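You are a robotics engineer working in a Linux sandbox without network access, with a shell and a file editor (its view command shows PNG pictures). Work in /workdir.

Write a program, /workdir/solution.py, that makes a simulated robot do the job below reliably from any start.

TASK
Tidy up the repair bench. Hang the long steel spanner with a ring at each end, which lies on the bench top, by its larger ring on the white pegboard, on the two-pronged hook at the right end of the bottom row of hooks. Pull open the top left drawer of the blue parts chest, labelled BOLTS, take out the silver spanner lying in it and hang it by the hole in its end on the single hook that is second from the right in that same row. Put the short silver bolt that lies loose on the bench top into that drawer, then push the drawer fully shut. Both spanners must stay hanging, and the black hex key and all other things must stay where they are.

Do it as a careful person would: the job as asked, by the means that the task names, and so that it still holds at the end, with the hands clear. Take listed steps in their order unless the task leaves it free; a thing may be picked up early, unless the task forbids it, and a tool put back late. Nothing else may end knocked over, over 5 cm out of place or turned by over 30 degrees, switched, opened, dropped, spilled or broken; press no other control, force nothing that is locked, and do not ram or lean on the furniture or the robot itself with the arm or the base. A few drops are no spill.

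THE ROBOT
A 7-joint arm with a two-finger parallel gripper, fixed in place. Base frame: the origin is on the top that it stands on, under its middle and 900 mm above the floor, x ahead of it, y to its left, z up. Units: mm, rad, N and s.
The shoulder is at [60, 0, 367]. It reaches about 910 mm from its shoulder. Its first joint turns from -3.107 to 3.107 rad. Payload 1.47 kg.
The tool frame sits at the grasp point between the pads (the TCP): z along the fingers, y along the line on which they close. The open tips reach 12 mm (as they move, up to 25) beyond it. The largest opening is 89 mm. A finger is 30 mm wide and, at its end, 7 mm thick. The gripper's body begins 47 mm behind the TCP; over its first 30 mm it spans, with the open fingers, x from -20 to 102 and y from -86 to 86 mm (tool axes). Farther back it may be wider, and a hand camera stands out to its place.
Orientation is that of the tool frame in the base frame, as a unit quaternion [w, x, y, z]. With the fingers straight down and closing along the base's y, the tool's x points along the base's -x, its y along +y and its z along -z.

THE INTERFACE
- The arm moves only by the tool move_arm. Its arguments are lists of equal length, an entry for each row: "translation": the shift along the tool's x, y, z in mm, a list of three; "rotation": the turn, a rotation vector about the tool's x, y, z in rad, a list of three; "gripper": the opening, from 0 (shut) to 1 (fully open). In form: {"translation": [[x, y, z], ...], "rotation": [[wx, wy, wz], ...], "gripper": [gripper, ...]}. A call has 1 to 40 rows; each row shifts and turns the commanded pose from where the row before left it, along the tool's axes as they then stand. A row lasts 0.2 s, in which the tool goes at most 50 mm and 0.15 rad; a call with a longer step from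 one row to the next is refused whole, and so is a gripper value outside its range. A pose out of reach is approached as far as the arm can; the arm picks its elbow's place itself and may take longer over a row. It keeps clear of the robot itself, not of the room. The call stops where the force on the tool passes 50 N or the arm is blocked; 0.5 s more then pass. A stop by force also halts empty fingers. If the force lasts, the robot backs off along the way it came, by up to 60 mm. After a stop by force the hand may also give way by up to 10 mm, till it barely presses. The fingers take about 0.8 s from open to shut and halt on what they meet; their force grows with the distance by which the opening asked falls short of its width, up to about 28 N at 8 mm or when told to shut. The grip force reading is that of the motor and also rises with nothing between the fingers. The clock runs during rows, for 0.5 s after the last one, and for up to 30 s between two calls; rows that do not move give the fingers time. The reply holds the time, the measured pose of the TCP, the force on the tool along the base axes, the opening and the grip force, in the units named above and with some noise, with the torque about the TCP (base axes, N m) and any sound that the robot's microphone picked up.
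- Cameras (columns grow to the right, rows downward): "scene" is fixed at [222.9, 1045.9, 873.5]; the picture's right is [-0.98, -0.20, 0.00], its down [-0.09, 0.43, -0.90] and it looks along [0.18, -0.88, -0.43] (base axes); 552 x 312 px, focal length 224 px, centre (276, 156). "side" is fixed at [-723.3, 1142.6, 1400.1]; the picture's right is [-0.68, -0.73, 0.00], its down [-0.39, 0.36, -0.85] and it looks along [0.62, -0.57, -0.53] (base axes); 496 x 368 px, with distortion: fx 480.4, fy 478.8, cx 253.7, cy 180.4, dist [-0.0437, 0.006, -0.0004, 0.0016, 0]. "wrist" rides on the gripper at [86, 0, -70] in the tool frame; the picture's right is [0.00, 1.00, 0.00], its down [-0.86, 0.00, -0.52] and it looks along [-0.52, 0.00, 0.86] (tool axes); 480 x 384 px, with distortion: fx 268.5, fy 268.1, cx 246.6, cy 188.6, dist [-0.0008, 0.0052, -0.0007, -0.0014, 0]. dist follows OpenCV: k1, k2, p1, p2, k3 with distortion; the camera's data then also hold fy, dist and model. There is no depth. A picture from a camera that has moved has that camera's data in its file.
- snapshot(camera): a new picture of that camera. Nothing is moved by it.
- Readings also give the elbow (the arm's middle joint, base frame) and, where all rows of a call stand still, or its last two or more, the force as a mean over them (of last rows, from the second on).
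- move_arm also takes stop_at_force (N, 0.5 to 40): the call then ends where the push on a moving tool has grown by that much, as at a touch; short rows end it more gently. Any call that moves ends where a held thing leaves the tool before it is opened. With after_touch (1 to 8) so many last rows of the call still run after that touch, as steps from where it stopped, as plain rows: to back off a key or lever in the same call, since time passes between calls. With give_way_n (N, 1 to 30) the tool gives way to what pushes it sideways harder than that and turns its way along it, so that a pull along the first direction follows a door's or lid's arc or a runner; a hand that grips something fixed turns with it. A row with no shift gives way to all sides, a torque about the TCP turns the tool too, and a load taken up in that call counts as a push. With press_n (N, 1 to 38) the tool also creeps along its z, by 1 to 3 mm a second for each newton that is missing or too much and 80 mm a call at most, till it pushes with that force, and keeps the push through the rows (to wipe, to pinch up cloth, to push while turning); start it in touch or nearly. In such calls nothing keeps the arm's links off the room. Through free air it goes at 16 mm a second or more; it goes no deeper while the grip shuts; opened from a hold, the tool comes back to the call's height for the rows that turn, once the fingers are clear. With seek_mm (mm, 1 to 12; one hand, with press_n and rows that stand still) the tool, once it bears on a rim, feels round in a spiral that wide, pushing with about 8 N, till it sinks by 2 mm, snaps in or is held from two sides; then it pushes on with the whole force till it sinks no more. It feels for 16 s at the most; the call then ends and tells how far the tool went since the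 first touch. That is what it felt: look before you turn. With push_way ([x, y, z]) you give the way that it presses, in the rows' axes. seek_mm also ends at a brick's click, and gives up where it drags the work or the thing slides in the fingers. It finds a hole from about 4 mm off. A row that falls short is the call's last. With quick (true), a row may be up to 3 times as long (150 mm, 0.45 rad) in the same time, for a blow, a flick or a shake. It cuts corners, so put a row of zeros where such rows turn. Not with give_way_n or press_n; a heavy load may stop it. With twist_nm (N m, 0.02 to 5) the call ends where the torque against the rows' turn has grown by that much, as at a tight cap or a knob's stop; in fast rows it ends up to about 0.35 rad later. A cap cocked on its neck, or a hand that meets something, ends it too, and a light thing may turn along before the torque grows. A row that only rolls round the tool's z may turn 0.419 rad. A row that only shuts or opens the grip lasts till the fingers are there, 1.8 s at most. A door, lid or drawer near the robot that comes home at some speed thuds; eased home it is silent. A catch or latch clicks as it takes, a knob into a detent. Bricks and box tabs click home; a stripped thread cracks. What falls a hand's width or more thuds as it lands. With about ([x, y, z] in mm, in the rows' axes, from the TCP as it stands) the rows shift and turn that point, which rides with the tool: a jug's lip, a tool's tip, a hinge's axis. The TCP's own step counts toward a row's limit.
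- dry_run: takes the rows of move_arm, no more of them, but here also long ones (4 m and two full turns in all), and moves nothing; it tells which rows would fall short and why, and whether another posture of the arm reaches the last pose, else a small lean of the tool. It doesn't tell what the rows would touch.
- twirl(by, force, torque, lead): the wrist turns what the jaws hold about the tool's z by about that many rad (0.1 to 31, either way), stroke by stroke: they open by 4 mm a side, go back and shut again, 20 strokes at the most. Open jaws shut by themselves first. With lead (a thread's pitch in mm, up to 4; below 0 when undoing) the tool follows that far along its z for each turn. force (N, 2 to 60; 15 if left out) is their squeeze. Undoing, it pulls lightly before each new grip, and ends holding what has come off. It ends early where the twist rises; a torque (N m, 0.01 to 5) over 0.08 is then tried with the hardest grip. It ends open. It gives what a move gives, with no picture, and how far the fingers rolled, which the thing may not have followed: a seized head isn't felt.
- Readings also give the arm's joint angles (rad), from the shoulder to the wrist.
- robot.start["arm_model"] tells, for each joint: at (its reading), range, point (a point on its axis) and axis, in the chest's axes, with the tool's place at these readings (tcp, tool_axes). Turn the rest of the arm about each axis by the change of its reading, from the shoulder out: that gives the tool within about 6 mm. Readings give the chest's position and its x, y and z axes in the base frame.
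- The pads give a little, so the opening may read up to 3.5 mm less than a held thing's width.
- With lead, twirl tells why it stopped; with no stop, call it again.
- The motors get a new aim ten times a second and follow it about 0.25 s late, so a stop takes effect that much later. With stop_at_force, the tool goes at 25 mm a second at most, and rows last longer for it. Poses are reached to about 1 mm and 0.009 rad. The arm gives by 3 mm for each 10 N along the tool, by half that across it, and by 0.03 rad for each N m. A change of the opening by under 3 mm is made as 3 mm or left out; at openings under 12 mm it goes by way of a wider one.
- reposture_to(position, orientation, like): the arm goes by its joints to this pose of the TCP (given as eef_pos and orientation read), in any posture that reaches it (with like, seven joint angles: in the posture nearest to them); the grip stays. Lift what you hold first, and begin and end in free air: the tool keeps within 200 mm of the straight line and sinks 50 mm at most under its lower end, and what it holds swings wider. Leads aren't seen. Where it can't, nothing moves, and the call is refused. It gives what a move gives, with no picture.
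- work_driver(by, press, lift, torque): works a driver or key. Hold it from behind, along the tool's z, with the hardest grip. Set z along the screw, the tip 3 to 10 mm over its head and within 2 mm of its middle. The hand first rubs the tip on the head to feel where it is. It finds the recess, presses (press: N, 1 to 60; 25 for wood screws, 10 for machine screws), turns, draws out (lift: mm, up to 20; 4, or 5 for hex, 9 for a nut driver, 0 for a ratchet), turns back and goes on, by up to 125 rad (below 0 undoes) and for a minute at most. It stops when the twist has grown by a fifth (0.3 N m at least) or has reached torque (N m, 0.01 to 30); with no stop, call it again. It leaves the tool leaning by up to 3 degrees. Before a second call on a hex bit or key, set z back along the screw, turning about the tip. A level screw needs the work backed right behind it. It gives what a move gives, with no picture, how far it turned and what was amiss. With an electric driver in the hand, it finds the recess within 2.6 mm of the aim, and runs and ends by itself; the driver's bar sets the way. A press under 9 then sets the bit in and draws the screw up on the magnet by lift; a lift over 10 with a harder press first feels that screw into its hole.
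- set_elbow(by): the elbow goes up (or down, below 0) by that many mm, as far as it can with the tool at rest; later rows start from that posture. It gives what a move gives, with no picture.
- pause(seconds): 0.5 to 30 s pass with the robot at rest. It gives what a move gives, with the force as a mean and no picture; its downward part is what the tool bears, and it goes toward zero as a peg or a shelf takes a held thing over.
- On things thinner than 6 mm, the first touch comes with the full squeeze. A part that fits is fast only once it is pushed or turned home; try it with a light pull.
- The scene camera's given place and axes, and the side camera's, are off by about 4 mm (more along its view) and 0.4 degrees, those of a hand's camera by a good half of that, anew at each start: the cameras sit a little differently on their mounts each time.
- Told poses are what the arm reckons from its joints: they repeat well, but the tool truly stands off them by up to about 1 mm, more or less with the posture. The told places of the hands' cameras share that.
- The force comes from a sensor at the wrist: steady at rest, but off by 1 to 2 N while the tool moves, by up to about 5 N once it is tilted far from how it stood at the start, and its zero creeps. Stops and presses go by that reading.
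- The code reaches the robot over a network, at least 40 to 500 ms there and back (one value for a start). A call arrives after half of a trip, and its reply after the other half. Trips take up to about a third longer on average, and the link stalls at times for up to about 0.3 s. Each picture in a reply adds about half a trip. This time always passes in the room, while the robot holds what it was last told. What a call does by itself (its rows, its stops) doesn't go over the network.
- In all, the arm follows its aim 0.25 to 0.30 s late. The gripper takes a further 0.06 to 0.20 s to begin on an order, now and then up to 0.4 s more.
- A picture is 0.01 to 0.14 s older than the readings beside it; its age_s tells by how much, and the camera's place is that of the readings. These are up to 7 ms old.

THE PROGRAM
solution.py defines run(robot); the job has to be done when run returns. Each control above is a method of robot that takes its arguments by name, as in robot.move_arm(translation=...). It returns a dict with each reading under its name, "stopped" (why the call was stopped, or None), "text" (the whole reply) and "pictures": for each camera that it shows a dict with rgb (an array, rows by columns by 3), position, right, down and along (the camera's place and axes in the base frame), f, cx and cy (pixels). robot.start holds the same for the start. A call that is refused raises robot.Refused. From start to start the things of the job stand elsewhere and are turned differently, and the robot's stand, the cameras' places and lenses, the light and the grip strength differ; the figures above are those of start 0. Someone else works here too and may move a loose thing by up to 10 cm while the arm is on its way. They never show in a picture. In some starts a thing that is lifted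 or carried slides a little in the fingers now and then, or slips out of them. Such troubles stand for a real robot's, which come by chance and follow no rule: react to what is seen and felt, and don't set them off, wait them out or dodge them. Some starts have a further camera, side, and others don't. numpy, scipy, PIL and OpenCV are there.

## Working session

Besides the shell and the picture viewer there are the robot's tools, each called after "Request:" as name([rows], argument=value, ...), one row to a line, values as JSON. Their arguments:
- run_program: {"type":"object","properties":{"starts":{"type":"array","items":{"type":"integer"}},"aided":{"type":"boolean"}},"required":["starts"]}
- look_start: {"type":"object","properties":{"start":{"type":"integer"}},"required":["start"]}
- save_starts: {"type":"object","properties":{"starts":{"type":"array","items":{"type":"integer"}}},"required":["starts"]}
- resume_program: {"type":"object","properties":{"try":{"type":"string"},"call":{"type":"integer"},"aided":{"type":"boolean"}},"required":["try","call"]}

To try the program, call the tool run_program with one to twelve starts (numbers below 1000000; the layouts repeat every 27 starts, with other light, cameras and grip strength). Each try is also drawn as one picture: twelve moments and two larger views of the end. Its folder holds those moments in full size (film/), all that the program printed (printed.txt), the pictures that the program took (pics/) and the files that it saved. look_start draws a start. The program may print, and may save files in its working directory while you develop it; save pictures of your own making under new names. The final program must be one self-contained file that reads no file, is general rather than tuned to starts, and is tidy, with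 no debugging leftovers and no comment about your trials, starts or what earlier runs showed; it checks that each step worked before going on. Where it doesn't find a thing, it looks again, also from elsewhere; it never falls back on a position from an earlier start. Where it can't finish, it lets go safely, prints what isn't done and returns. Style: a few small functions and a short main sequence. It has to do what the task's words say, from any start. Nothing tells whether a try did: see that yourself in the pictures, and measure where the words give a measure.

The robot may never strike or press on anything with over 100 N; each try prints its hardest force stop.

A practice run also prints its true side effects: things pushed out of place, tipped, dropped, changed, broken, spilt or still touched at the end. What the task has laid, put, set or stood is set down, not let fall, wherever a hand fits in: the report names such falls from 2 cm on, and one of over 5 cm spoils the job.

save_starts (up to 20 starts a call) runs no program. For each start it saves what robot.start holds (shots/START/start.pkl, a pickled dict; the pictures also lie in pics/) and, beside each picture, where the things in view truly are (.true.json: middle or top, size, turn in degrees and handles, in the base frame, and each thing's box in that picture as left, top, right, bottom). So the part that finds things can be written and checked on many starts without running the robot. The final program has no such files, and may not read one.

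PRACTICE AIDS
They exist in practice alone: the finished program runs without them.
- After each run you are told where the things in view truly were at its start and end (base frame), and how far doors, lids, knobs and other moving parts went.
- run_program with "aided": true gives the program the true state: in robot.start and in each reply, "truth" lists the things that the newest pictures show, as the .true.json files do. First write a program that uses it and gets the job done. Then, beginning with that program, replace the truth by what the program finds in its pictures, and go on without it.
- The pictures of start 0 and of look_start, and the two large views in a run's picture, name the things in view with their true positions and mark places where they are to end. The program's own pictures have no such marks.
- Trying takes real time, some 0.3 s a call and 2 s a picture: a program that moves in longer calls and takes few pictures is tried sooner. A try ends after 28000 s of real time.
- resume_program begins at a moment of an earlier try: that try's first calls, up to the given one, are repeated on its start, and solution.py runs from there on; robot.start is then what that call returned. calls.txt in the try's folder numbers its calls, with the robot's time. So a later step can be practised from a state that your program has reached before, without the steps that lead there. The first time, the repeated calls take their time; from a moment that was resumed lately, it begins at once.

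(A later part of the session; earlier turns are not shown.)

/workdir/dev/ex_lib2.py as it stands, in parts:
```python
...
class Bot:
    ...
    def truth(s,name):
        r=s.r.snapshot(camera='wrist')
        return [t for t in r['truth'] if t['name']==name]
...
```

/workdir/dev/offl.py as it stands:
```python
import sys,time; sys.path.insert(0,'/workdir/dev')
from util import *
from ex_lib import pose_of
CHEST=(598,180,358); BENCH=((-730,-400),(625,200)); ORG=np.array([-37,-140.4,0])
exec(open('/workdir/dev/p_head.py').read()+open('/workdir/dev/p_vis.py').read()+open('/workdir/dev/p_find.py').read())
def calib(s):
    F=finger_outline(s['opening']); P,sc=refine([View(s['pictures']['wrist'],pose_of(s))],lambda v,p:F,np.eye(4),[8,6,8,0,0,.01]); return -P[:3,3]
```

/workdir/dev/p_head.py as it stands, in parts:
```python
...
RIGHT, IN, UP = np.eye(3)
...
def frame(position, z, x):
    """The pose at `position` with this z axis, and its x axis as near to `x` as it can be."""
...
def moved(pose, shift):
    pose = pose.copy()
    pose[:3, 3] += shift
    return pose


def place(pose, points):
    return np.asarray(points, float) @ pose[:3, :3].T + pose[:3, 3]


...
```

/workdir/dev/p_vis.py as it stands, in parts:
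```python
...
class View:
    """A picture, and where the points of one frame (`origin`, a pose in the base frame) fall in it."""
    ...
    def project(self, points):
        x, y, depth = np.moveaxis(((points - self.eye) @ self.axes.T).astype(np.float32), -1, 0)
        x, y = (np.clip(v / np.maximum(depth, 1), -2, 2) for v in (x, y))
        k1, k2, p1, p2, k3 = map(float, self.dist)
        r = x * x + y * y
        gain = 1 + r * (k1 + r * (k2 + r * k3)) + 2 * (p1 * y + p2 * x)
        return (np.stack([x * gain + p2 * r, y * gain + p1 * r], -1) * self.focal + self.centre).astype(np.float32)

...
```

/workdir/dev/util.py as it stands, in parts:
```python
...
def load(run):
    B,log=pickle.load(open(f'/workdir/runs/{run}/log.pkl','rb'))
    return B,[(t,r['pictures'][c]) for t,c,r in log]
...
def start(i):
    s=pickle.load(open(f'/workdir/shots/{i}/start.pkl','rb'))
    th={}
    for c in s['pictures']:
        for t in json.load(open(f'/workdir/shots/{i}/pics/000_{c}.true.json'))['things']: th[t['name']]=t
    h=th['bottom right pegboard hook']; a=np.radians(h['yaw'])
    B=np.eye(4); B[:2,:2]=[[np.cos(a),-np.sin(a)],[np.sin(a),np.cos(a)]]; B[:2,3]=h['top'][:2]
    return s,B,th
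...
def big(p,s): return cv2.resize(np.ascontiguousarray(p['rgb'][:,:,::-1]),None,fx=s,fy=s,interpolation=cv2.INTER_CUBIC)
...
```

Request:
run_program(starts=[12,13,15,17,18,19,21,22,23,24,26], aided=true)

```text
start 12: the program ran to its end; ended at 51 s after 29 calls; force stops 0; side effects: none; picture: runs/008_start12/film.png
truly, at the start (base frame, mm): 19 mm ring spanner middle [268.0, -156.0, 3.0], turned -45.0 degrees; bottom right pegboard hook top [558.0, 37.0, 723.0], turned -45.0 degrees; bolts drawer middle [562.0, -53.0, 297.0], slid to 0.0 (shut 0.0, open 120.0); bottom third pegboard hook top [383.0, 222.0, 723.0], turned -45.0 degrees; axle bolt middle [318.0, 40.0, 9.0], turned -101.0 degrees; inner tube box middle [445.0, 162.0, 588.0], turned -45.0 degrees; brake pads box middle [360.0, 247.0, 558.0], turned -45.0 degrees; 15 mm ring spanner middle [437.0, 168.0, 848.0], turned -45.0 degrees; 13 mm ring spanner middle [563.0, 42.0, 854.0], turned -45.0 degrees; 10 mm ring spanner middle [222.0, 383.0, 662.0], turned -45.0 degrees
truly, at the end (base frame, mm): 19 mm ring spanner middle [268.0, -156.0, 3.0], turned -45.0 degrees; bottom right pegboard hook top [558.0, 37.0, 723.0], turned -45.0 degrees; bolts drawer middle [477.0, -138.0, 297.0], slid to 120.0 (shut 0.0, open 120.0); spanner middle [471.0, -139.0, 284.0], turned 149.0 degrees; bottom third pegboard hook top [383.0, 222.0, 723.0], turned -45.0 degrees; axle bolt middle [318.0, 40.0, 9.0], turned -101.0 degrees; bolts drawer top [463.0, -152.0, 278.0], turned -45.0 degrees; axle nut middle [643.0, -177.0, 284.0], turned 35.0 degrees; axle nut middle [679.0, -212.0, 284.0], turned 46.0 degrees; nuts drawer middle [700.0, -191.0, 297.0], slid to 0.0 (shut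 0.0, open 120.0); axle nut middle [714.0, -247.0, 284.0], turned 31.0 degrees; links drawer middle [700.0, -191.0, 207.0], slid to 0.0 (shut 0.0, open 120.0); inner tube box middle [445.0, 162.0, 588.0], turned -45.0 degrees; pads drawer middle [700.0, -191.0, 117.0], slid to 0.0 (shut 0.0, open 120.0); brake pads box middle [360.0, 247.0, 558.0], turned -45.0 degrees
truly, parts that move: bolts drawer slides from 0 (shut) to 120 (open) mm: 0 at the start, 0 to 120 on the way, 120 at the end; caps drawer slides from 0 (shut) to 120 (open) mm: 0 at the start, 0 to 0 on the way, 0 at the end; spokes drawer slides from 0 (shut) to 120 (open) mm: 0 at the start, 0 to 0 on the way, 0 at the end; nuts drawer slides from 0 (shut) to 120 (open) mm: 0 at the start, 0 to 0 on the way, 0 at the end; spacers drawer slides from 0 (shut) to 120 (open) mm: 0 at the start, 0 to 0 on the way, 0 at the end; pads drawer slides from 0 (shut) to 120 (open) mm: 0 at the start, 0 to 0 on the way, 0 at the end; bearings drawer slides from 0 (shut) to 120 (open) mm: 0 at the start, 0 to 0 on the way, 0 at the end; links drawer slides from 0 (shut) to 120 (open) mm: 0 at the start, 0 to 0 on the way, 0 at the end
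F [3.89 2.76 0.9 ] open -120.40787551206003 spanner [  62.93 -185.97  284.  ] 194.0

start 13: the program ran to its end; ended at 32 s after 21 calls; force stops 0; side effects: none; picture: runs/008_start13/film.png
truly, at the start (base frame, mm): 19 mm ring spanner middle [339.0, 298.0, 3.0], turned -135.0 degrees; bottom right pegboard hook top [532.0, 8.0, 723.0], turned -135.0 degrees; bolts drawer middle [442.0, 4.0, 297.0], slid to 0.0 (shut 0.0, open 120.0); bottom third pegboard hook top [717.0, 182.0, 723.0], turned -135.0 degrees; axle bolt middle [460.0, 389.0, 9.0], turned -34.0 degrees; inner tube box middle [657.0, 121.0, 588.0], turned -135.0 degrees; 13 mm ring spanner middle [537.0, 3.0, 854.0], turned -135.0 degrees; nuts drawer middle [304.0, -134.0, 297.0], slid to 0.0 (shut 0.0, open 120.0); caps drawer middle [442.0, 4.0, 207.0], slid to 0.0 (shut 0.0, open 120.0); 15 mm ring spanner middle [663.0, 129.0, 848.0], turned -135.0 degrees; brake pads box middle [742.0, 206.0, 558.0], turned -135.0 degrees; links drawer middle [304.0, -134.0, 207.0], slid to 0.0 (shut 0.0, open 120.0)
truly, at the end (base frame, mm): 19 mm ring spanner middle [339.0, 298.0, 3.0], turned -135.0 degrees; bottom right pegboard hook top [532.0, 8.0, 723.0], turned -135.0 degrees; bolts drawer middle [357.0, 88.0, 297.0], slid to 120.0 (shut 0.0, open 120.0); spanner middle [338.0, 112.0, 284.0], turned 49.0 degrees; bottom third pegboard hook top [717.0, 182.0, 723.0], turned -135.0 degrees; axle bolt middle [460.0, 389.0, 9.0], turned -34.0 degrees; bolts drawer top [343.0, 103.0, 278.0], turned -135.0 degrees; caps drawer middle [442.0, 4.0, 207.0], slid to 0.0 (shut 0.0, open 120.0); axle nut middle [283.0, -113.0, 284.0], turned -44.0 degrees; nuts drawer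 middle [304.0, -134.0, 297.0], slid to 0.0 (shut 0.0, open 120.0); axle nut middle [247.0, -148.0, 284.0], turned -59.0 degrees; links drawer middle [304.0, -134.0, 207.0], slid to 0.0 (shut 0.0, open 120.0); inner tube box middle [657.0, 121.0, 588.0], turned -135.0 degrees; spokes drawer middle [442.0, 4.0, 117.0], slid to 0.0 (shut 0.0, open 120.0); pads drawer middle [304.0, -134.0, 117.0], slid to 0.0 (shut 0.0, open 120.0); brake pads box middle [742.0, 206.0, 558.0], turned -135.0 degrees
truly, parts that move: bolts drawer slides from 0 (shut) to 120 (open) mm: 0 at the start, 0 to 120 on the way, 120 at the end; nuts drawer slides from 0 (shut) to 120 (open) mm: 0 at the start, 0 to 0 on the way, 0 at the end; caps drawer slides from 0 (shut) to 120 (open) mm: 0 at the start, 0 to 0 on the way, 0 at the end; links drawer slides from 0 (shut) to 120 (open) mm: 0 at the start, 0 to 0 on the way, 0 at the end; spokes drawer slides from 0 (shut) to 120 (open) mm: 0 at the start, 0 to 0 on the way, 0 at the end; spacers drawer slides from 0 (shut) to 120 (open) mm: 0 at the start, 0 to 0 on the way, 0 at the end; pads drawer slides from 0 (shut) to 120 (open) mm: 0 at the start, 0 to 0 on the way, 0 at the end; bearings drawer slides from 0 (shut) to 120 (open) mm: 0 at the start, 0 to 0 on the way, 0 at the end
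F [-2.97  3.82  0.2 ] open -120.26645415582274 spanner [  63.64 -210.72  284.  ] 184.0

start 15: the program ran to its end; ended at 35 s after 23 calls; force stops 0; side effects: none; picture: runs/008_start15/film.png
truly, at the start (base frame, mm): 19 mm ring spanner middle [79.0, -300.0, 3.0], turned -90.0 degrees; bottom right pegboard hook top [421.0, -368.0, 723.0], turned -90.0 degrees; bolts drawer middle [360.0, -435.0, 297.0], slid to 0.2 (shut 0.0, open 120.0); bottom third pegboard hook top [428.0, -114.0, 723.0], turned -90.0 degrees; axle bolt middle [26.0, -197.0, 9.0], turned 117.0 degrees; brake pads box middle [429.0, -80.0, 558.0], turned -90.0 degrees; patches box middle [429.0, 200.0, 541.0], turned -90.0 degrees; inner tube box middle [429.0, -200.0, 588.0], turned -90.0 degrees; 17 mm ring spanner middle [421.0, 190.0, 842.0], turned -90.0 degrees; 15 mm ring spanner middle [428.0, -191.0, 848.0], turned -90.0 degrees
truly, at the end (base frame, mm): 19 mm ring spanner middle [79.0, -300.0, 3.0], turned -90.0 degrees; bottom right pegboard hook top [421.0, -368.0, 723.0], turned -90.0 degrees; bolts drawer middle [240.0, -435.0, 297.0], slid to 120.0 (shut 0.0, open 120.0); spanner middle [242.0, -466.0, 284.0], turned 154.0 degrees; bottom third pegboard hook top [428.0, -114.0, 723.0], turned -90.0 degrees; axle bolt middle [26.0, -197.0, 9.0], turned 117.0 degrees; bolts drawer top [220.0, -435.0, 278.0], turned -90.0 degrees; axle nut middle [330.0, -580.0, 284.0], turned -10.0 degrees; caps drawer middle [360.0, -435.0, 207.0], slid to 0.0 (shut 0.0, open 120.0); axle nut middle [330.0, -630.0, 284.0], turned 1.0 degrees; nuts drawer middle [360.0, -630.0, 297.0], slid to 0.0 (shut 0.0, open 120.0); axle nut middle [330.0, -680.0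, 284.0], turned -14.0 degrees; links drawer middle [360.0, -630.0, 207.0], slid to 0.0 (shut 0.0, open 120.0); inner tube box middle [429.0, -200.0, 588.0], turned -90.0 degrees; spokes drawer middle [360.0, -435.0, 117.0], slid to 0.0 (shut 0.0, open 120.0); pads drawer middle [360.0, -630.0, 117.0], slid to 0.0 (shut 0.0, open 120.0)
truly, parts that move: bolts drawer slides from 0 (shut) to 120 (open) mm: 0.2 at the start, 0.2 to 120 on the way, 120 at the end; caps drawer slides from 0 (shut) to 120 (open) mm: 0 at the start, 0 to 0 on the way, 0 at the end; spokes drawer slides from 0 (shut) to 120 (open) mm: 0 at the start, 0 to 0 on the way, 0 at the end; nuts drawer slides from 0 (shut) to 120 (open) mm: 0 at the start, 0 to 0 on the way, 0 at the end; links drawer slides from 0 (shut) to 120 (open) mm: 0 at the start, 0 to 0 on the way, 0 at the end; spacers drawer slides from 0 (shut) to 120 (open) mm: 0 at the start, 0 to 0 on the way, 0 at the end; pads drawer slides from 0 (shut) to 120 (open) mm: 0 at the start, 0 to 0 on the way, 0 at the end; bearings drawer slides from 0 (shut) to 120 (open) mm: 0 at the start, 0 to 0 on the way, 0 at the end
F [-2.3  2.7 -0.7] open -120.15769912250775 spanner [  98. -179.  284.] 244.0

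start 17: the program ran to its end; ended at 28 s after 20 calls; force stops 0; side effects: none; picture: runs/008_start17/film.png
truly, at the start (base frame, mm): 19 mm ring spanner middle [268.0, -156.0, 3.0], turned -45.0 degrees; bottom right pegboard hook top [558.0, 37.0, 723.0], turned -45.0 degrees; bolts drawer middle [562.0, -53.0, 297.0], slid to 0.0 (shut 0.0, open 120.0); bottom third pegboard hook top [383.0, 222.0, 723.0], turned -45.0 degrees; axle bolt middle [294.0, -24.0, 9.0], turned -53.0 degrees; inner tube box middle [445.0, 162.0, 588.0], turned -45.0 degrees; brake pads box middle [360.0, 247.0, 558.0], turned -45.0 degrees; 15 mm ring spanner middle [437.0, 168.0, 848.0], turned -45.0 degrees; 13 mm ring spanner middle [563.0, 42.0, 854.0], turned -45.0 degrees; 10 mm ring spanner middle [222.0, 383.0, 662.0], turned -45.0 degrees
truly, at the end (base frame, mm): 19 mm ring spanner middle [268.0, -156.0, 3.0], turned -45.0 degrees; bottom right pegboard hook top [558.0, 37.0, 723.0], turned -45.0 degrees; bolts drawer middle [477.0, -138.0, 297.0], slid to 120.0 (shut 0.0, open 120.0); spanner middle [465.0, -151.0, 284.0], turned -73.0 degrees; bottom third pegboard hook top [383.0, 222.0, 723.0], turned -45.0 degrees; axle bolt middle [294.0, -24.0, 9.0], turned -53.0 degrees; bolts drawer top [463.0, -152.0, 278.0], turned -45.0 degrees; caps drawer middle [562.0, -53.0, 207.0], slid to 0.0 (shut 0.0, open 120.0); axle nut middle [679.0, -212.0, 284.0], turned 46.0 degrees; nuts drawer middle [700.0, -191.0, 297.0], slid to 0.0 (shut 0.0, open 120.0); axle nut middle [714.0, -247.0, 284.0], turned 31.0 degrees; links drawer middle [700.0, -191.0, 207.0], slid to 0.0 (shut 0.0, open 120.0); inner tube box middle [445.0, 162.0, 588.0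], turned -45.0 degrees; spokes drawer middle [562.0, -53.0, 117.0], slid to 0.0 (shut 0.0, open 120.0); pads drawer middle [700.0, -191.0, 117.0], slid to 0.0 (shut 0.0, open 120.0); brake pads box middle [360.0, 247.0, 558.0], turned -45.0 degrees
truly, parts that move: bolts drawer slides from 0 (shut) to 120 (open) mm: 0 at the start, 0 to 120 on the way, 120 at the end; caps drawer slides from 0 (shut) to 120 (open) mm: 0 at the start, 0 to 0 on the way, 0 at the end; spokes drawer slides from 0 (shut) to 120 (open) mm: 0 at the start, 0 to 0 on the way, 0 at the end; nuts drawer slides from 0 (shut) to 120 (open) mm: 0 at the start, 0 to 0 on the way, 0 at the end; spacers drawer slides from 0 (shut) to 120 (open) mm: 0 at the start, 0 to 0 on the way, 0 at the end; pads drawer slides from 0 (shut) to 120 (open) mm: 0 at the start, 0 to 0 on the way, 0 at the end; bearings drawer slides from 0 (shut) to 120 (open) mm: 0 at the start, 0 to 0 on the way, 0 at the end; links drawer slides from 0 (shut) to 120 (open) mm: 0 at the start, 0 to 0 on the way, 0 at the end
F [-1.63  1.2   0.9 ] open -120.12503279958545 spanner [  67.18 -198.7   284.  ] -28.0

start 18: the program ran to its end; ended at 27 s after 20 calls; force stops 0; side effects: none; picture: runs/008_start18/film.png
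truly, at the start (base frame, mm): 19 mm ring spanner middle [339.0, 298.0, 3.0], turned -135.0 degrees; bottom right pegboard hook top [532.0, 8.0, 723.0], turned -135.0 degrees; bolts drawer middle [442.0, 4.0, 297.0], slid to 0.0 (shut 0.0, open 120.0); bottom third pegboard hook top [717.0, 182.0, 723.0], turned -135.0 degrees; axle bolt middle [393.0, 448.0, 9.0], turned -139.0 degrees; nuts drawer middle [304.0, -134.0, 297.0], slid to 0.0 (shut 0.0, open 120.0); 13 mm ring spanner middle [537.0, 3.0, 854.0], turned -135.0 degrees; inner tube box middle [657.0, 121.0, 588.0], turned -135.0 degrees; links drawer middle [304.0, -134.0, 207.0], slid to 0.0 (shut 0.0, open 120.0); caps drawer middle [442.0, 4.0, 207.0], slid to 0.0 (shut 0.0, open 120.0); washers drawer middle [166.0, -272.0, 297.0], slid to 0.0 (shut 0.0, open 120.0)
truly, at the end (base frame, mm): 19 mm ring spanner middle [339.0, 298.0, 3.0], turned -135.0 degrees; bottom right pegboard hook top [532.0, 8.0, 723.0], turned -135.0 degrees; bolts drawer middle [357.0, 88.0, 297.0], slid to 120.0 (shut 0.0, open 120.0); spanner middle [332.0, 110.0, 284.0], turned -138.0 degrees; bottom third pegboard hook top [717.0, 182.0, 723.0], turned -135.0 degrees; axle bolt middle [393.0, 448.0, 9.0], turned -139.0 degrees; bolts drawer top [343.0, 103.0, 278.0], turned -135.0 degrees; caps drawer middle [442.0, 4.0, 207.0], slid to 0.0 (shut 0.0, open 120.0); axle nut middle [283.0, -113.0, 284.0], turned -44.0 degrees; nuts drawer middle [304.0, -134.0, 297.0], slid to 0.0 (shut 0.0, open 120.0); axle nut middle [247.0, -148.0, 284.0], turned -59.0 degrees; links drawer middle [304.0, -134.0, 207.0], slid to 0.0 (shut 0.0, open 120.0); inner tube box middle [657.0, 121.0, 588.0], turned -135.0 degrees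; spokes drawer middle [442.0, 4.0, 117.0], slid to 0.0 (shut 0.0, open 120.0); pads drawer middle [304.0, -134.0, 117.0], slid to 0.0 (shut 0.0, open 120.0); brake pads box middle [742.0, 206.0, 558.0], turned -135.0 degrees
truly, parts that move: bolts drawer slides from 0 (shut) to 120 (open) mm: 0 at the start, 0 to 120 on the way, 120 at the end; nuts drawer slides from 0 (shut) to 120 (open) mm: 0 at the start, 0 to 0 on the way, 0 at the end; links drawer slides from 0 (shut) to 120 (open) mm: 0 at the start, 0 to 0 on the way, 0 at the end; caps drawer slides from 0 (shut) to 120 (open) mm: 0 at the start, 0 to 0 on the way, 0 at the end; washers drawer slides from 0 (shut) to 120 (open) mm: 0 at the start, 0 to 0 on the way, 0 at the end; spokes drawer slides from 0 (shut) to 120 (open) mm: 0 at the start, 0 to 0 on the way, 0 at the end; spacers drawer slides from 0 (shut) to 120 (open) mm: 0 at the start, 0 to 0 on the way, 0 at the end; pads drawer slides from 0 (shut) to 120 (open) mm: 0 at the start, 0 to 0 on the way, 0 at the end
F [-1.41  3.25  1.  ] open -119.84219008711088 spanner [  69.3  -213.55  284.  ] -3.0

start 19: the program ran to its end; ended at 61 s after 32 calls; force stops 0; side effects: none; picture: runs/008_start19/film.png
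truly, at the start (base frame, mm): 19 mm ring spanner middle [268.0, -156.0, 3.0], turned -45.0 degrees; bottom right pegboard hook top [558.0, 37.0, 723.0], turned -45.0 degrees; bolts drawer middle [562.0, -53.0, 297.0], slid to 0.0 (shut 0.0, open 120.0); bottom third pegboard hook top [383.0, 222.0, 723.0], turned -45.0 degrees; axle bolt middle [343.0, -4.0, 9.0], turned 65.0 degrees; inner tube box middle [445.0, 162.0, 588.0], turned -45.0 degrees; brake pads box middle [360.0, 247.0, 558.0], turned -45.0 degrees; 15 mm ring spanner middle [437.0, 168.0, 848.0], turned -45.0 degrees; 13 mm ring spanner middle [563.0, 42.0, 854.0], turned -45.0 degrees; 10 mm ring spanner middle [222.0, 383.0, 662.0], turned -45.0 degrees
truly, at the end (base frame, mm): 19 mm ring spanner middle [268.0, -156.0, 3.0], turned -45.0 degrees; bottom right pegboard hook top [558.0, 37.0, 723.0], turned -45.0 degrees; bolts drawer middle [477.0, -138.0, 297.0], slid to 120.0 (shut 0.0, open 120.0); spanner middle [460.0, -156.0, 284.0], turned -45.0 degrees; bottom third pegboard hook top [383.0, 222.0, 723.0], turned -45.0 degrees; axle bolt middle [343.0, -4.0, 9.0], turned 65.0 degrees; bolts drawer top [463.0, -152.0, 278.0], turned -45.0 degrees; caps drawer middle [562.0, -53.0, 207.0], slid to 0.0 (shut 0.0, open 120.0); axle nut middle [679.0, -212.0, 284.0], turned 46.0 degrees; nuts drawer middle [700.0, -191.0, 297.0], slid to 0.0 (shut 0.0, open 120.0); links drawer middle [700.0, -191.0, 207.0], slid to 0.0 (shut 0.0, open 120.0); inner tube box middle [445.0, 162.0, 588.0], turned -45.0 degrees; spokes drawer middle [562.0, -53.0, 117.0], slid to 0.0 (shut 0.0, open 120.0); pads drawer middle [700.0, -191.0, 117.0], slid to 0.0 (shut 0.0, open 120.0); brake pads box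 middle [360.0, 247.0, 558.0], turned -45.0 degrees; spacers drawer middle [562.0, -53.0, 28.0], slid to 0.0 (shut 0.0, open 120.0)
truly, parts that move: bolts drawer slides from 0 (shut) to 120 (open) mm: 0 at the start, 0 to 120 on the way, 120 at the end; caps drawer slides from 0 (shut) to 120 (open) mm: 0 at the start, 0 to 0 on the way, 0 at the end; spokes drawer slides from 0 (shut) to 120 (open) mm: 0 at the start, 0 to 0 on the way, 0 at the end; nuts drawer slides from 0 (shut) to 120 (open) mm: 0 at the start, 0 to 0 on the way, 0 at the end; spacers drawer slides from 0 (shut) to 120 (open) mm: 0 at the start, 0 to 0 on the way, 0 at the end; pads drawer slides from 0 (shut) to 120 (open) mm: 0 at the start, 0 to 0 on the way, 0 at the end; bearings drawer slides from 0 (shut) to 120 (open) mm: 0 at the start, 0 to 0 on the way, 0 at the end; links drawer slides from 0 (shut) to 120 (open) mm: 0 at the start, 0 to 0 on the way, 0 at the end
F [0.35 3.18 0.7 ] open -120.62000754641596 spanner [  67.18 -205.77  284.  ] 0.0

start 21: the program ran to its end; ended at 39 s after 21 calls; force stops 0; side effects: none; picture: runs/008_start21/film.png
truly, at the start (base frame, mm): 19 mm ring spanner middle [268.0, -156.0, 3.0], turned -45.0 degrees; bottom right pegboard hook top [558.0, 37.0, 723.0], turned -45.0 degrees; bolts drawer middle [562.0, -53.0, 297.0], slid to 0.0 (shut 0.0, open 120.0); bottom third pegboard hook top [383.0, 222.0, 723.0], turned -45.0 degrees; axle bolt middle [222.0, -93.0, 9.0], turned -21.0 degrees; inner tube box middle [445.0, 162.0, 588.0], turned -45.0 degrees; brake pads box middle [360.0, 247.0, 558.0], turned -45.0 degrees; 13 mm ring spanner middle [563.0, 42.0, 854.0], turned -45.0 degrees; 15 mm ring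 spanner middle [437.0, 168.0, 848.0], turned -45.0 degrees; caps drawer middle [562.0, -53.0, 207.0], slid to 0.0 (shut 0.0, open 120.0); nuts drawer middle [700.0, -191.0, 297.0], slid to 0.0 (shut 0.0, open 120.0)
truly, at the end (base frame, mm): 19 mm ring spanner middle [268.0, -156.0, 3.0], turned -45.0 degrees; bolts drawer middle [477.0, -138.0, 297.0], slid to 120.0 (shut 0.0, open 120.0); spanner middle [482.0, -139.0, 284.0], turned -96.0 degrees; bottom third pegboard hook top [383.0, 222.0, 723.0], turned -45.0 degrees; axle bolt middle [222.0, -93.0, 9.0], turned -21.0 degrees; bolts drawer top [463.0, -152.0, 278.0], turned -45.0 degrees; axle nut middle [643.0, -177.0, 284.0], turned 35.0 degrees; caps drawer middle [562.0, -53.0, 207.0], slid to 0.0 (shut 0.0, open 120.0); axle nut middle [679.0, -212.0, 284.0], turned 46.0 degrees; nuts drawer middle [700.0, -191.0, 297.0], slid to 0.0 (shut 0.0, open 120.0); axle nut middle [714.0, -247.0, 284.0], turned 31.0 degrees; links drawer middle [700.0, -191.0, 207.0], slid to 0.0 (shut 0.0, open 120.0); inner tube box middle [445.0, 162.0, 588.0], turned -45.0 degrees; spokes drawer middle [562.0, -53.0, 117.0], slid to 0.0 (shut 0.0, open 120.0); pads drawer middle [700.0, -191.0, 117.0], slid to 0.0 (shut 0.0, open 120.0); brake pads box middle [360.0, 247.0, 558.0], turned -45.0 degrees
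truly, parts that move: bolts drawer slides from 0 (shut) to 120 (open) mm: 0 at the start, 0 to 120 on the way, 120 at the end; caps drawer slides from 0 (shut) to 120 (open) mm: 0 at the start, 0 to 0 on the way, 0 at the end; nuts drawer slides from 0 (shut) to 120 (open) mm: 0 at the start, 0 to 0 on the way, 0 at the end; spokes drawer slides from 0 (shut) to 120 (open) mm: 0 at the start, 0 to 0 on the way, 0 at the end; spacers drawer slides from 0 (shut) to 120 (open) mm: 0 at the start, 0 to 0 on the way, 0 at the end; pads drawer slides from 0 (shut) to 120 (open) mm: 0 at the start, 0 to 0 on the way, 0 at the end; links drawer slides from 0 (shut) to 120 (open) mm: 0 at the start, 0 to 0 on the way, 0 at the end; bearings drawer slides from 0 (shut) to 120 (open) mm: 0 at the start, 0 to 0 on the way, 0 at the end
F [-0.21  4.45 -0.3 ] open -120.76142890265331 spanner [  70.71 -178.19  284.  ] -51.0

start 22: the program ran to its end; ended at 39 s after 22 calls; force stops 0; side effects: none; picture: runs/008_start22/film.png
truly, at the start (base frame, mm): 19 mm ring spanner middle [79.0, -300.0, 3.0], turned -90.0 degrees; bottom right pegboard hook top [421.0, -368.0, 723.0], turned -90.0 degrees; bolts drawer middle [360.0, -435.0, 297.0], slid to 0.0 (shut 0.0, open 120.0); bottom third pegboard hook top [428.0, -114.0, 723.0], turned -90.0 degrees; axle bolt middle [-2.0, -204.0, 9.0], turned -44.0 degrees; brake pads box middle [429.0, -80.0, 558.0], turned -90.0 degrees; 10 mm ring spanner middle [428.0, 114.0, 662.0], turned -90.0 degrees; patches box middle [429.0, 200.0, 541.0], turned -90.0 degrees; inner tube box middle [429.0, -200.0, 588.0], turned -90.0 degrees; 17 mm ring spanner middle [421.0, 190.0, 842.0], turned -90.0 degrees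; 15 mm ring spanner middle [428.0, -191.0, 848.0], turned -90.0 degrees
truly, at the end (base frame, mm): 19 mm ring spanner middle [79.0, -300.0, 3.0], turned -90.0 degrees; bottom right pegboard hook top [421.0, -368.0, 723.0], turned -90.0 degrees; bolts drawer middle [240.0, -435.0, 297.0], slid to 120.0 (shut 0.0, open 120.0); spanner middle [215.0, -436.0, 284.0], turned -90.0 degrees; bottom third pegboard hook top [428.0, -114.0, 723.0], turned -90.0 degrees; axle bolt middle [-2.0, -204.0, 9.0], turned -44.0 degrees; bolts drawer top [220.0, -435.0, 278.0], turned -90.0 degrees; axle nut middle [330.0, -580.0, 284.0], turned -10.0 degrees; caps drawer middle [360.0, -435.0, 207.0], slid to 0.0 (shut 0.0, open 120.0); axle nut middle [330.0, -630.0, 284.0], turned 1.0 degrees; nuts drawer middle [360.0, -630.0, 297.0], slid to 0.0 (shut 0.0, open 120.0); axle nut middle [330.0, -680.0, 284.0], turned -14.0 degrees; links drawer middle [360.0, -630.0, 207.0], slid to 0.0 (shut 0.0, open 120.0); inner tube box middle [429.0, -200.0, 588.0], turned -90.0 degrees; spokes drawer middle [360.0, -435.0, 117.0], slid to 0.0 (shut 0.0, open 120.0); pads drawer middle [360.0, -630.0, 117.0], slid to 0.0 (shut 0.0, open 120.0)
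truly, parts that move: bolts drawer slides from 0 (shut) to 120 (open) mm: 0 at the start, 0 to 120 on the way, 120 at the end; caps drawer slides from 0 (shut) to 120 (open) mm: 0 at the start, 0 to 0 on the way, 0 at the end; spokes drawer slides from 0 (shut) to 120 (open) mm: 0 at the start, 0 to 0 on the way, 0 at the end; nuts drawer slides from 0 (shut) to 120 (open) mm: 0 at the start, 0 to 0 on the way, 0 at the end; spacers drawer slides from 0 (shut) to 120 (open) mm: 0 at the start, 0 to 0 on the way, 0 at the end; links drawer slides from 0 (shut) to 120 (open) mm: 0 at the start, 0 to 0 on the way, 0 at the end; pads drawer slides from 0 (shut) to 120 (open) mm: 0 at the start, 0 to 0 on the way, 0 at the end; bearings drawer slides from 0 (shut) to 120 (open) mm: 0 at the start, 0 to 0 on the way, 0 at the end
F [4.8 4.2 0.1] open -120.65769912250775 spanner [  68. -206.  284.] 0.0

start 23: the program ran to its end; ended at 34 s after 21 calls; force stops 0; side effects: none; picture: runs/008_start23/film.png
truly, at the start (base frame, mm): 19 mm ring spanner middle [339.0, 298.0, 3.0], turned -135.0 degrees; bottom right pegboard hook top [532.0, 8.0, 723.0], turned -135.0 degrees; bolts drawer middle [442.0, 4.0, 297.0], slid to 0.0 (shut 0.0, open 120.0); bottom third pegboard hook top [717.0, 182.0, 723.0], turned -135.0 degrees; axle bolt middle [455.0, 444.0, 9.0], turned 26.0 degrees; inner tube box middle [657.0, 121.0, 588.0], turned -135.0 degrees; 13 mm ring spanner middle [537.0, 3.0, 854.0], turned -135.0 degrees; nuts drawer middle [304.0, -134.0, 297.0], slid to 0.0 (shut 0.0, open 120.0); caps drawer middle [442.0, 4.0, 207.0], slid to 0.0 (shut 0.0, open 120.0); 15 mm ring spanner middle [663.0, 129.0, 848.0], turned -135.0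 degrees; brake pads box middle [742.0, 206.0, 558.0], turned -135.0 degrees; links drawer middle [304.0, -134.0, 207.0], slid to 0.0 (shut 0.0, open 120.0)
truly, at the end (base frame, mm): 19 mm ring spanner middle [339.0, 298.0, 3.0], turned -135.0 degrees; bottom right pegboard hook top [532.0, 8.0, 723.0], turned -135.0 degrees; bolts drawer middle [357.0, 88.0, 297.0], slid to 120.0 (shut 0.0, open 120.0); spanner middle [339.0, 106.0, 284.0], turned -135.0 degrees; bottom third pegboard hook top [717.0, 182.0, 723.0], turned -135.0 degrees; axle bolt middle [455.0, 444.0, 9.0], turned 26.0 degrees; bolts drawer top [343.0, 103.0, 278.0], turned -135.0 degrees; caps drawer middle [442.0, 4.0, 207.0], slid to 0.0 (shut 0.0, open 120.0); axle nut middle [283.0, -113.0, 284.0], turned -44.0 degrees; nuts drawer middle [304.0, -134.0, 297.0], slid to 0.0 (shut 0.0, open 120.0); axle nut middle [247.0, -148.0, 284.0], turned -59.0 degrees; links drawer middle [304.0, -134.0, 207.0], slid to 0.0 (shut 0.0, open 120.0); inner tube box middle [657.0, 121.0, 588.0], turned -135.0 degrees; spokes drawer middle [442.0, 4.0, 117.0], slid to 0.0 (shut 0.0, open 120.0); pads drawer middle [304.0, -134.0, 117.0], slid to 0.0 (shut 0.0, open 120.0); brake pads box middle [742.0, 206.0, 558.0], turned -135.0 degrees
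truly, parts that move: bolts drawer slides from 0 (shut) to 120 (open) mm: 0 at the start, 0 to 120 on the way, 120 at the end; nuts drawer slides from 0 (shut) to 120 (open) mm: 0 at the start, 0 to 0 on the way, 0 at the end; caps drawer slides from 0 (shut) to 120 (open) mm: 0 at the start, 0 to 0 on the way, 0 at the end; links drawer slides from 0 (shut) to 120 (open) mm: 0 at the start, 0 to 0 on the way, 0 at the end; spokes drawer slides from 0 (shut) to 120 (open) mm: 0 at the start, 0 to 0 on the way, 0 at the end; spacers drawer slides from 0 (shut) to 120 (open) mm: 0 at the start, 0 to 0 on the way, 0 at the end; pads drawer slides from 0 (shut) to 120 (open) mm: 0 at the start, 0 to 0 on the way, 0 at the end; bearings drawer slides from 0 (shut) to 120 (open) mm: 0 at the start, 0 to 0 on the way, 0 at the end
F [0.78 2.33 1.2 ] open -119.84219008711088 spanner [  67.18 -205.77  284.  ] 0.0

start 24: the program ran to its end; ended at 30 s after 20 calls; force stops 0; side effects: none; picture: runs/008_start24/film.png
truly, at the start (base frame, mm): 19 mm ring spanner middle [268.0, -156.0, 3.0], turned -45.0 degrees; bottom right pegboard hook top [558.0, 37.0, 723.0], turned -45.0 degrees; bolts drawer middle [562.0, -53.0, 297.0], slid to 0.0 (shut 0.0, open 120.0); bottom third pegboard hook top [383.0, 222.0, 723.0], turned -45.0 degrees; axle bolt middle [290.0, -22.0, 9.0], turned 80.0 degrees; inner tube box middle [445.0, 162.0, 588.0], turned -45.0 degrees; brake pads box middle [360.0, 247.0, 558.0], turned -45.0 degrees; 15 mm ring spanner middle [437.0, 168.0, 848.0], turned -45.0 degrees; 13 mm ring spanner middle [563.0, 42.0, 854.0], turned -45.0 degrees; 10 mm ring spanner middle [222.0, 383.0, 662.0], turned -45.0 degrees
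truly, at the end (base frame, mm): 19 mm ring spanner middle [268.0, -156.0, 3.0], turned -45.0 degrees; bottom right pegboard hook top [558.0, 37.0, 723.0], turned -45.0 degrees; bolts drawer middle [477.0, -138.0, 297.0], slid to 120.0 (shut 0.0, open 120.0); spanner middle [460.0, -156.0, 284.0], turned -45.0 degrees; bottom third pegboard hook top [383.0, 222.0, 723.0], turned -45.0 degrees; axle bolt middle [290.0, -22.0, 9.0], turned 80.0 degrees; bolts drawer top [463.0, -152.0, 278.0], turned -45.0 degrees; axle nut middle [643.0, -177.0, 284.0], turned 35.0 degrees; caps drawer middle [562.0, -53.0, 207.0], slid to 0.0 (shut 0.0, open 120.0); axle nut middle [679.0, -212.0, 284.0], turned 46.0 degrees; nuts drawer middle [700.0, -191.0, 297.0], slid to 0.0 (shut 0.0, open 120.0); axle nut middle [714.0, -247.0, 284.0], turned 31.0 degrees; links drawer middle [700.0, -191.0, 207.0], slid to 0.0 (shut 0.0, open 120.0); inner tube box middle [445.0, 162.0, 588.0], turned -45.0 degrees; spokes drawer middle [562.0, -53.0, 117.0], slid to 0.0 (shut 0.0, open 120.0); pads drawer middle [700.0, -191.0, 117.0], slid to 0.0 (shut 0.0, open 120.0)
truly, parts that move: bolts drawer slides from 0 (shut) to 120 (open) mm: 0 at the start, 0 to 120 on the way, 120 at the end; caps drawer slides from 0 (shut) to 120 (open) mm: 0 at the start, 0 to 0 on the way, 0 at the end; spokes drawer slides from 0 (shut) to 120 (open) mm: 0 at the start, 0 to 0 on the way, 0 at the end; nuts drawer slides from 0 (shut) to 120 (open) mm: 0 at the start, 0 to 0 on the way, 0 at the end; spacers drawer slides from 0 (shut) to 120 (open) mm: 0 at the start, 0 to 0 on the way, 0 at the end; links drawer slides from 0 (shut) to 120 (open) mm: 0 at the start, 0 to 0 on the way, 0 at the end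; pads drawer slides from 0 (shut) to 120 (open) mm: 0 at the start, 0 to 0 on the way, 0 at the end; bearings drawer slides from 0 (shut) to 120 (open) mm: 0 at the start, 0 to 0 on the way, 0 at the end
F [0.21 3.32 0.6 ] open -119.84219008711077 spanner [  67.18 -205.77  284.  ] 0.0

start 26: the program ran to its end; ended at 33 s after 21 calls; force stops 0; side effects: none; picture: runs/008_start26/film.png
truly, at the start (base frame, mm): 19 mm ring spanner middle [268.0, -156.0, 3.0], turned -45.0 degrees; bottom right pegboard hook top [558.0, 37.0, 723.0], turned -45.0 degrees; bolts drawer middle [562.0, -53.0, 297.0], slid to 0.0 (shut 0.0, open 120.0); bottom third pegboard hook top [383.0, 222.0, 723.0], turned -45.0 degrees; axle bolt middle [242.0, -79.0, 9.0], turned -166.0 degrees; inner tube box middle [445.0, 162.0, 588.0], turned -45.0 degrees; brake pads box middle [360.0, 247.0, 558.0], turned -45.0 degrees; 13 mm ring spanner middle [563.0, 42.0, 854.0], turned -45.0 degrees; 15 mm ring spanner middle [437.0, 168.0, 848.0], turned -45.0 degrees; caps drawer middle [562.0, -53.0, 207.0], slid to 0.0 (shut 0.0, open 120.0); nuts drawer middle [700.0, -191.0, 297.0], slid to 0.0 (shut 0.0, open 120.0)
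truly, at the end (base frame, mm): 19 mm ring spanner middle [268.0, -156.0, 3.0], turned -45.0 degrees; bottom right pegboard hook top [558.0, 37.0, 723.0], turned -45.0 degrees; bolts drawer middle [477.0, -138.0, 297.0], slid to 120.0 (shut 0.0, open 120.0); spanner middle [481.0, -140.0, 284.0], turned -164.0 degrees; bottom third pegboard hook top [383.0, 222.0, 723.0], turned -45.0 degrees; axle bolt middle [242.0, -79.0, 9.0], turned -166.0 degrees; bolts drawer top [463.0, -152.0, 278.0], turned -45.0 degrees; caps drawer middle [562.0, -53.0, 207.0], slid to 0.0 (shut 0.0, open 120.0); axle nut middle [679.0, -212.0, 284.0], turned 46.0 degrees; nuts drawer middle [700.0, -191.0, 297.0], slid to 0.0 (shut 0.0, open 120.0); axle nut middle [714.0, -247.0, 284.0], turned 31.0 degrees; links drawer middle [700.0, -191.0, 207.0], slid to 0.0 (shut 0.0, open 120.0); inner tube box middle [445.0, 162.0, 588.0], turned -45.0 degrees; spokes drawer middle [562.0, -53.0, 117.0], slid to 0.0 (shut 0.0, open 120.0); pads drawer middle [700.0, -191.0, 117.0], slid to 0.0 (shut 0.0, open 120.0); brake pads box middle [360.0, 247.0, 558.0], turned -45.0 degrees
truly, parts that move: bolts drawer slides from 0 (shut) to 120 (open) mm: 0 at the start, 0 to 120 on the way, 120 at the end; caps drawer slides from 0 (shut) to 120 (open) mm: 0 at the start, 0 to 0 on the way, 0 at the end; nuts drawer slides from 0 (shut) to 120 (open) mm: 0 at the start, 0 to 0 on the way, 0 at the end; spokes drawer slides from 0 (shut) to 120 (open) mm: 0 at the start, 0 to 0 on the way, 0 at the end; spacers drawer slides from 0 (shut) to 120 (open) mm: 0 at the start, 0 to 0 on the way, 0 at the end; pads drawer slides from 0 (shut) to 120 (open) mm: 0 at the start, 0 to 0 on the way, 0 at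 the end; links drawer slides from 0 (shut) to 120 (open) mm: 0 at the start, 0 to 0 on the way, 0 at the end; bearings drawer slides from 0 (shut) to 120 (open) mm: 0 at the start, 0 to 0 on the way, 0 at the end
F [0.78 4.03 0.4 ] open -120.69071822453466 spanner [  70.71 -179.61  284.  ] -119.0
```

```bash
cd /workdir && grep -h REFUSED runs/008*/dbg.txt; grep -c repos runs/008*/dbg.txt | tr '\n' ' '; python - <<'E'
exec(open('/workdir/dev/offl.py').read())
rows=[]
for run in ('007_start2','008_start15','008_start26','007_start4'):
    B,log=pickle.load(open(f'/workdir/runs/{run}/log.pkl','rb'))
    rows.append(np.hstack([big(r['pictures'][c],.9) for t,c,r in log if t!='knob']))
cv2.imwrite('/workdir/v/a.png',np.vstack(rows))
E
```

```text
REFUSED it found no way there; nothing moved [ 1.26 -1.89  0.49  0.77  1.06 -0.46 -2.29] [ 1.37 -1.87  1.54  1.39  1.67 -1.51 -2.9 ] [-337.63 -383.64  497.67]
runs/008_start12/dbg.txt:16 runs/008_start13/dbg.txt:7 runs/008_start15/dbg.txt:9 runs/008_start17/dbg.txt:7 runs/008_start18/dbg.txt:6 runs/008_start19/dbg.txt:18 runs/008_start21/dbg.txt:7 runs/008_start22/dbg.txt:8 runs/008_start23/dbg.txt:7 runs/008_start24/dbg.txt:7 runs/008_start26/dbg.txt:7 
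```

View /workdir/v/a.png

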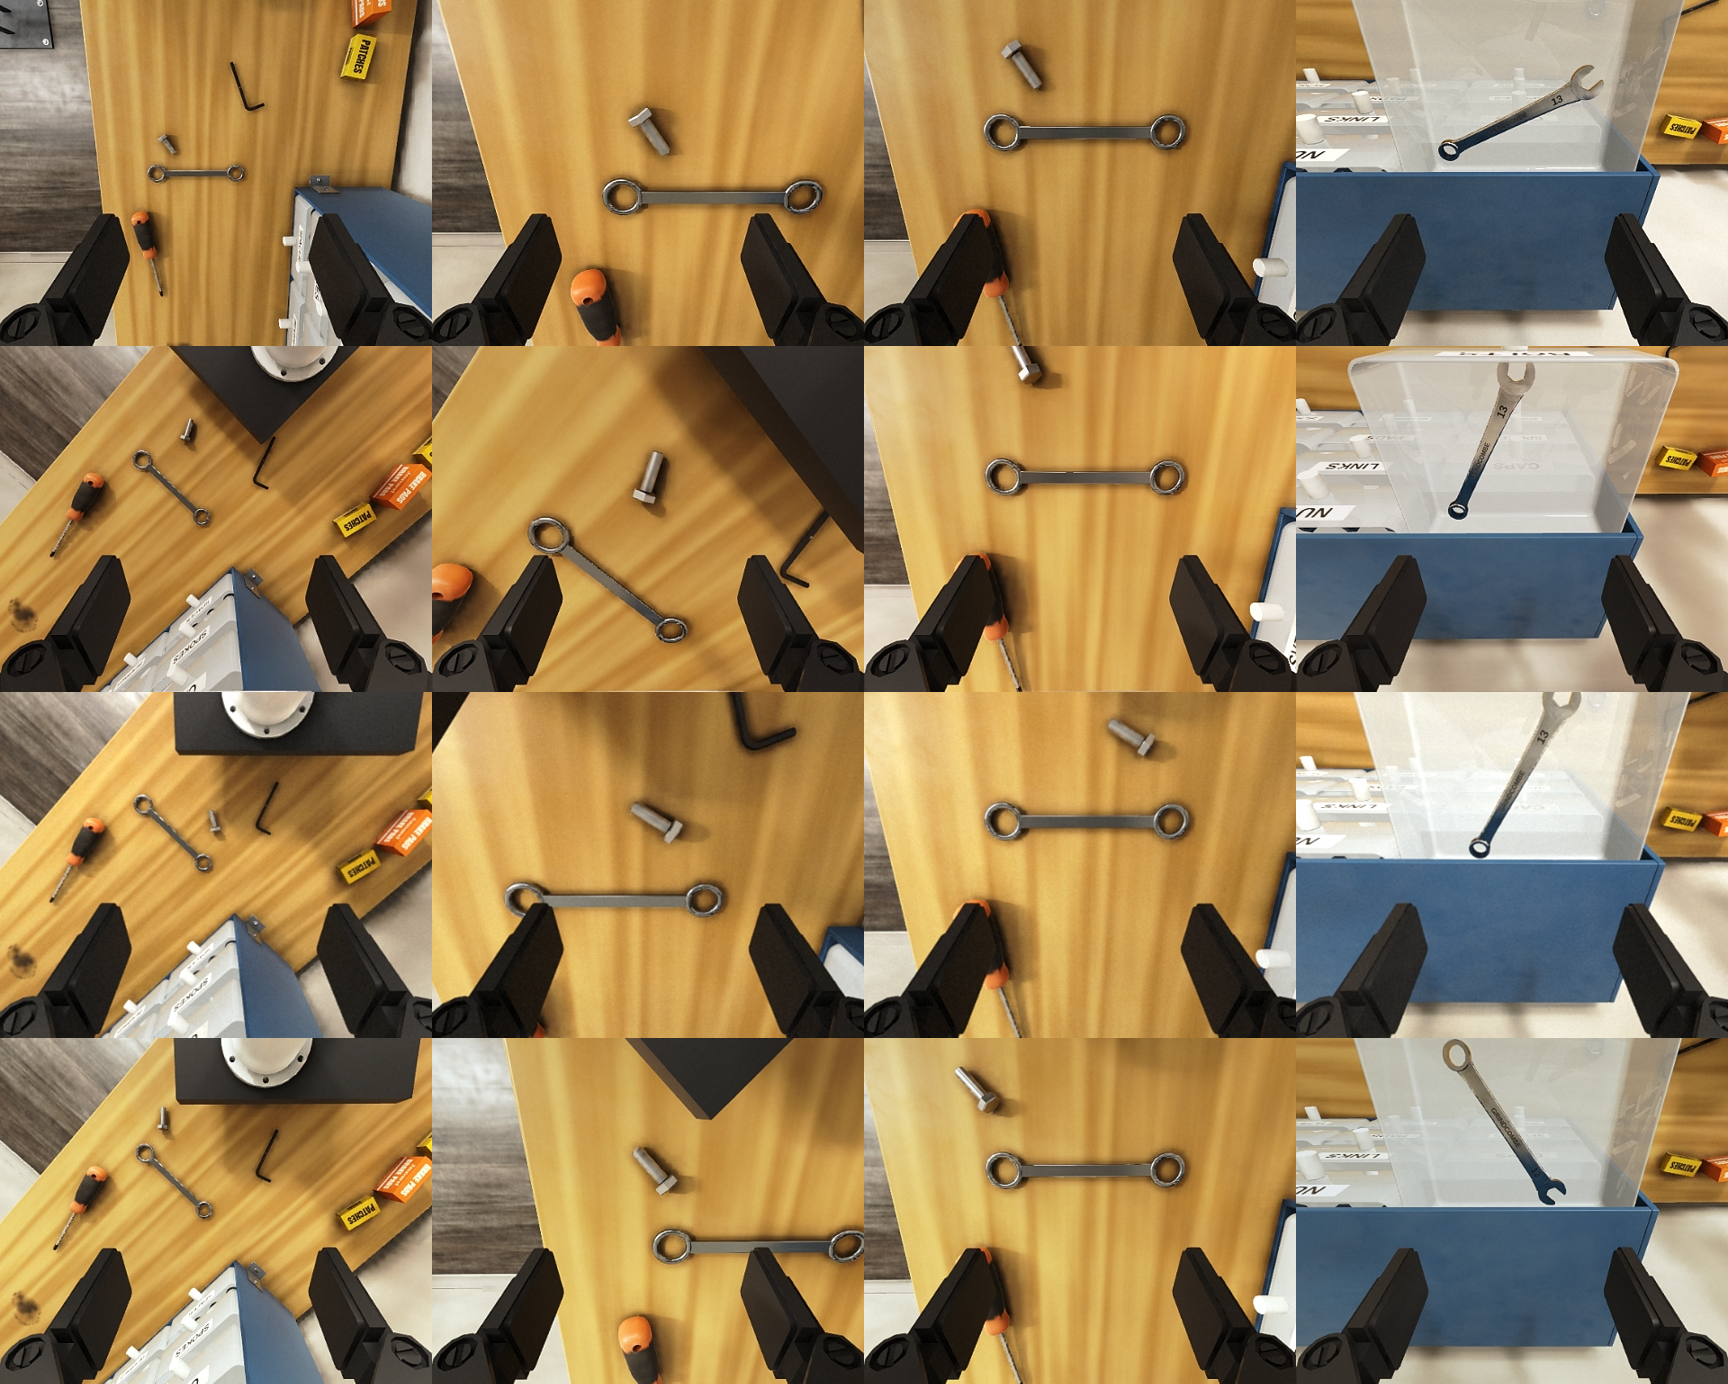

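```bash
cd /workdir && cat >> dev/offl.py <<'E'
import glob
def runviews(run):
    B,log=pickle.load(open(f'/workdir/runs/{run}/log.pkl','rb')); s,_,th=start(int(run.split('start')[1])); sh=calib(s)
    C=moved(B,B[:3,:3]@ORG); out={}
    for t,c,r in log:
        v=View(r['pictures'][c],C,(B@r['pose'])[:3,:3]@sh); v.truth={x['name']:x for x in r['truth']}; out[t]=v
    return C,out,th
def true_pose(C,t):
    a=np.radians(t['yaw']); return np.linalg.inv(C)@frame(t['centre'],UP,np.array([np.cos(a),np.sin(a),0]))
def rect(v,P,x0,x1,y0,y1,z,s):
    X,Y=np.meshgrid(np.arange(x0,x1,1/s),np.arange(y1,y0,-1/s))
    im=cv2.remap(np.uint8(v.rgb[:,:,::-1]),v.project(place(P,np.dstack([X,Y,X*0+z]))),None,cv2.INTER_CUBIC)
    for x in range(-200,200,10):
        for y in range(-200,200,10):
            if x0<=x<x1 and y0<y<=y1: cv2.circle(im,(int((x-x0)*s),int((y1-y)*s)),1,(0,0,255) if x and y else (0,255,0),-1)
    return im
DATA=[r.split('/')[-1] for r in sorted(glob.glob('/workdir/runs/00[78]_*'))]
E
python - <<'E'
exec(open('/workdir/dev/offl.py').read())
A=[];R=[]
for run in DATA[:6]:
    C,V,th=runviews(run)
    P=true_pose(C,V['bolt'].truth['axle bolt']); A.append(rect(V['bolt'],P,-30,30,-20,20,0,8))
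    P=true_pose(C,V['ring'].truth['19 mm ring spanner']); P=P@frame((0,0,0),UP,IN)
    R.append(rect(V['ring'],P,-120,120,-25,25,0,6))
cv2.imwrite('/workdir/v/a.png',np.vstack([np.hstack(A[:3]),np.hstack(A[3:])]+R[:2]))
E
```

```text
(no output)
```

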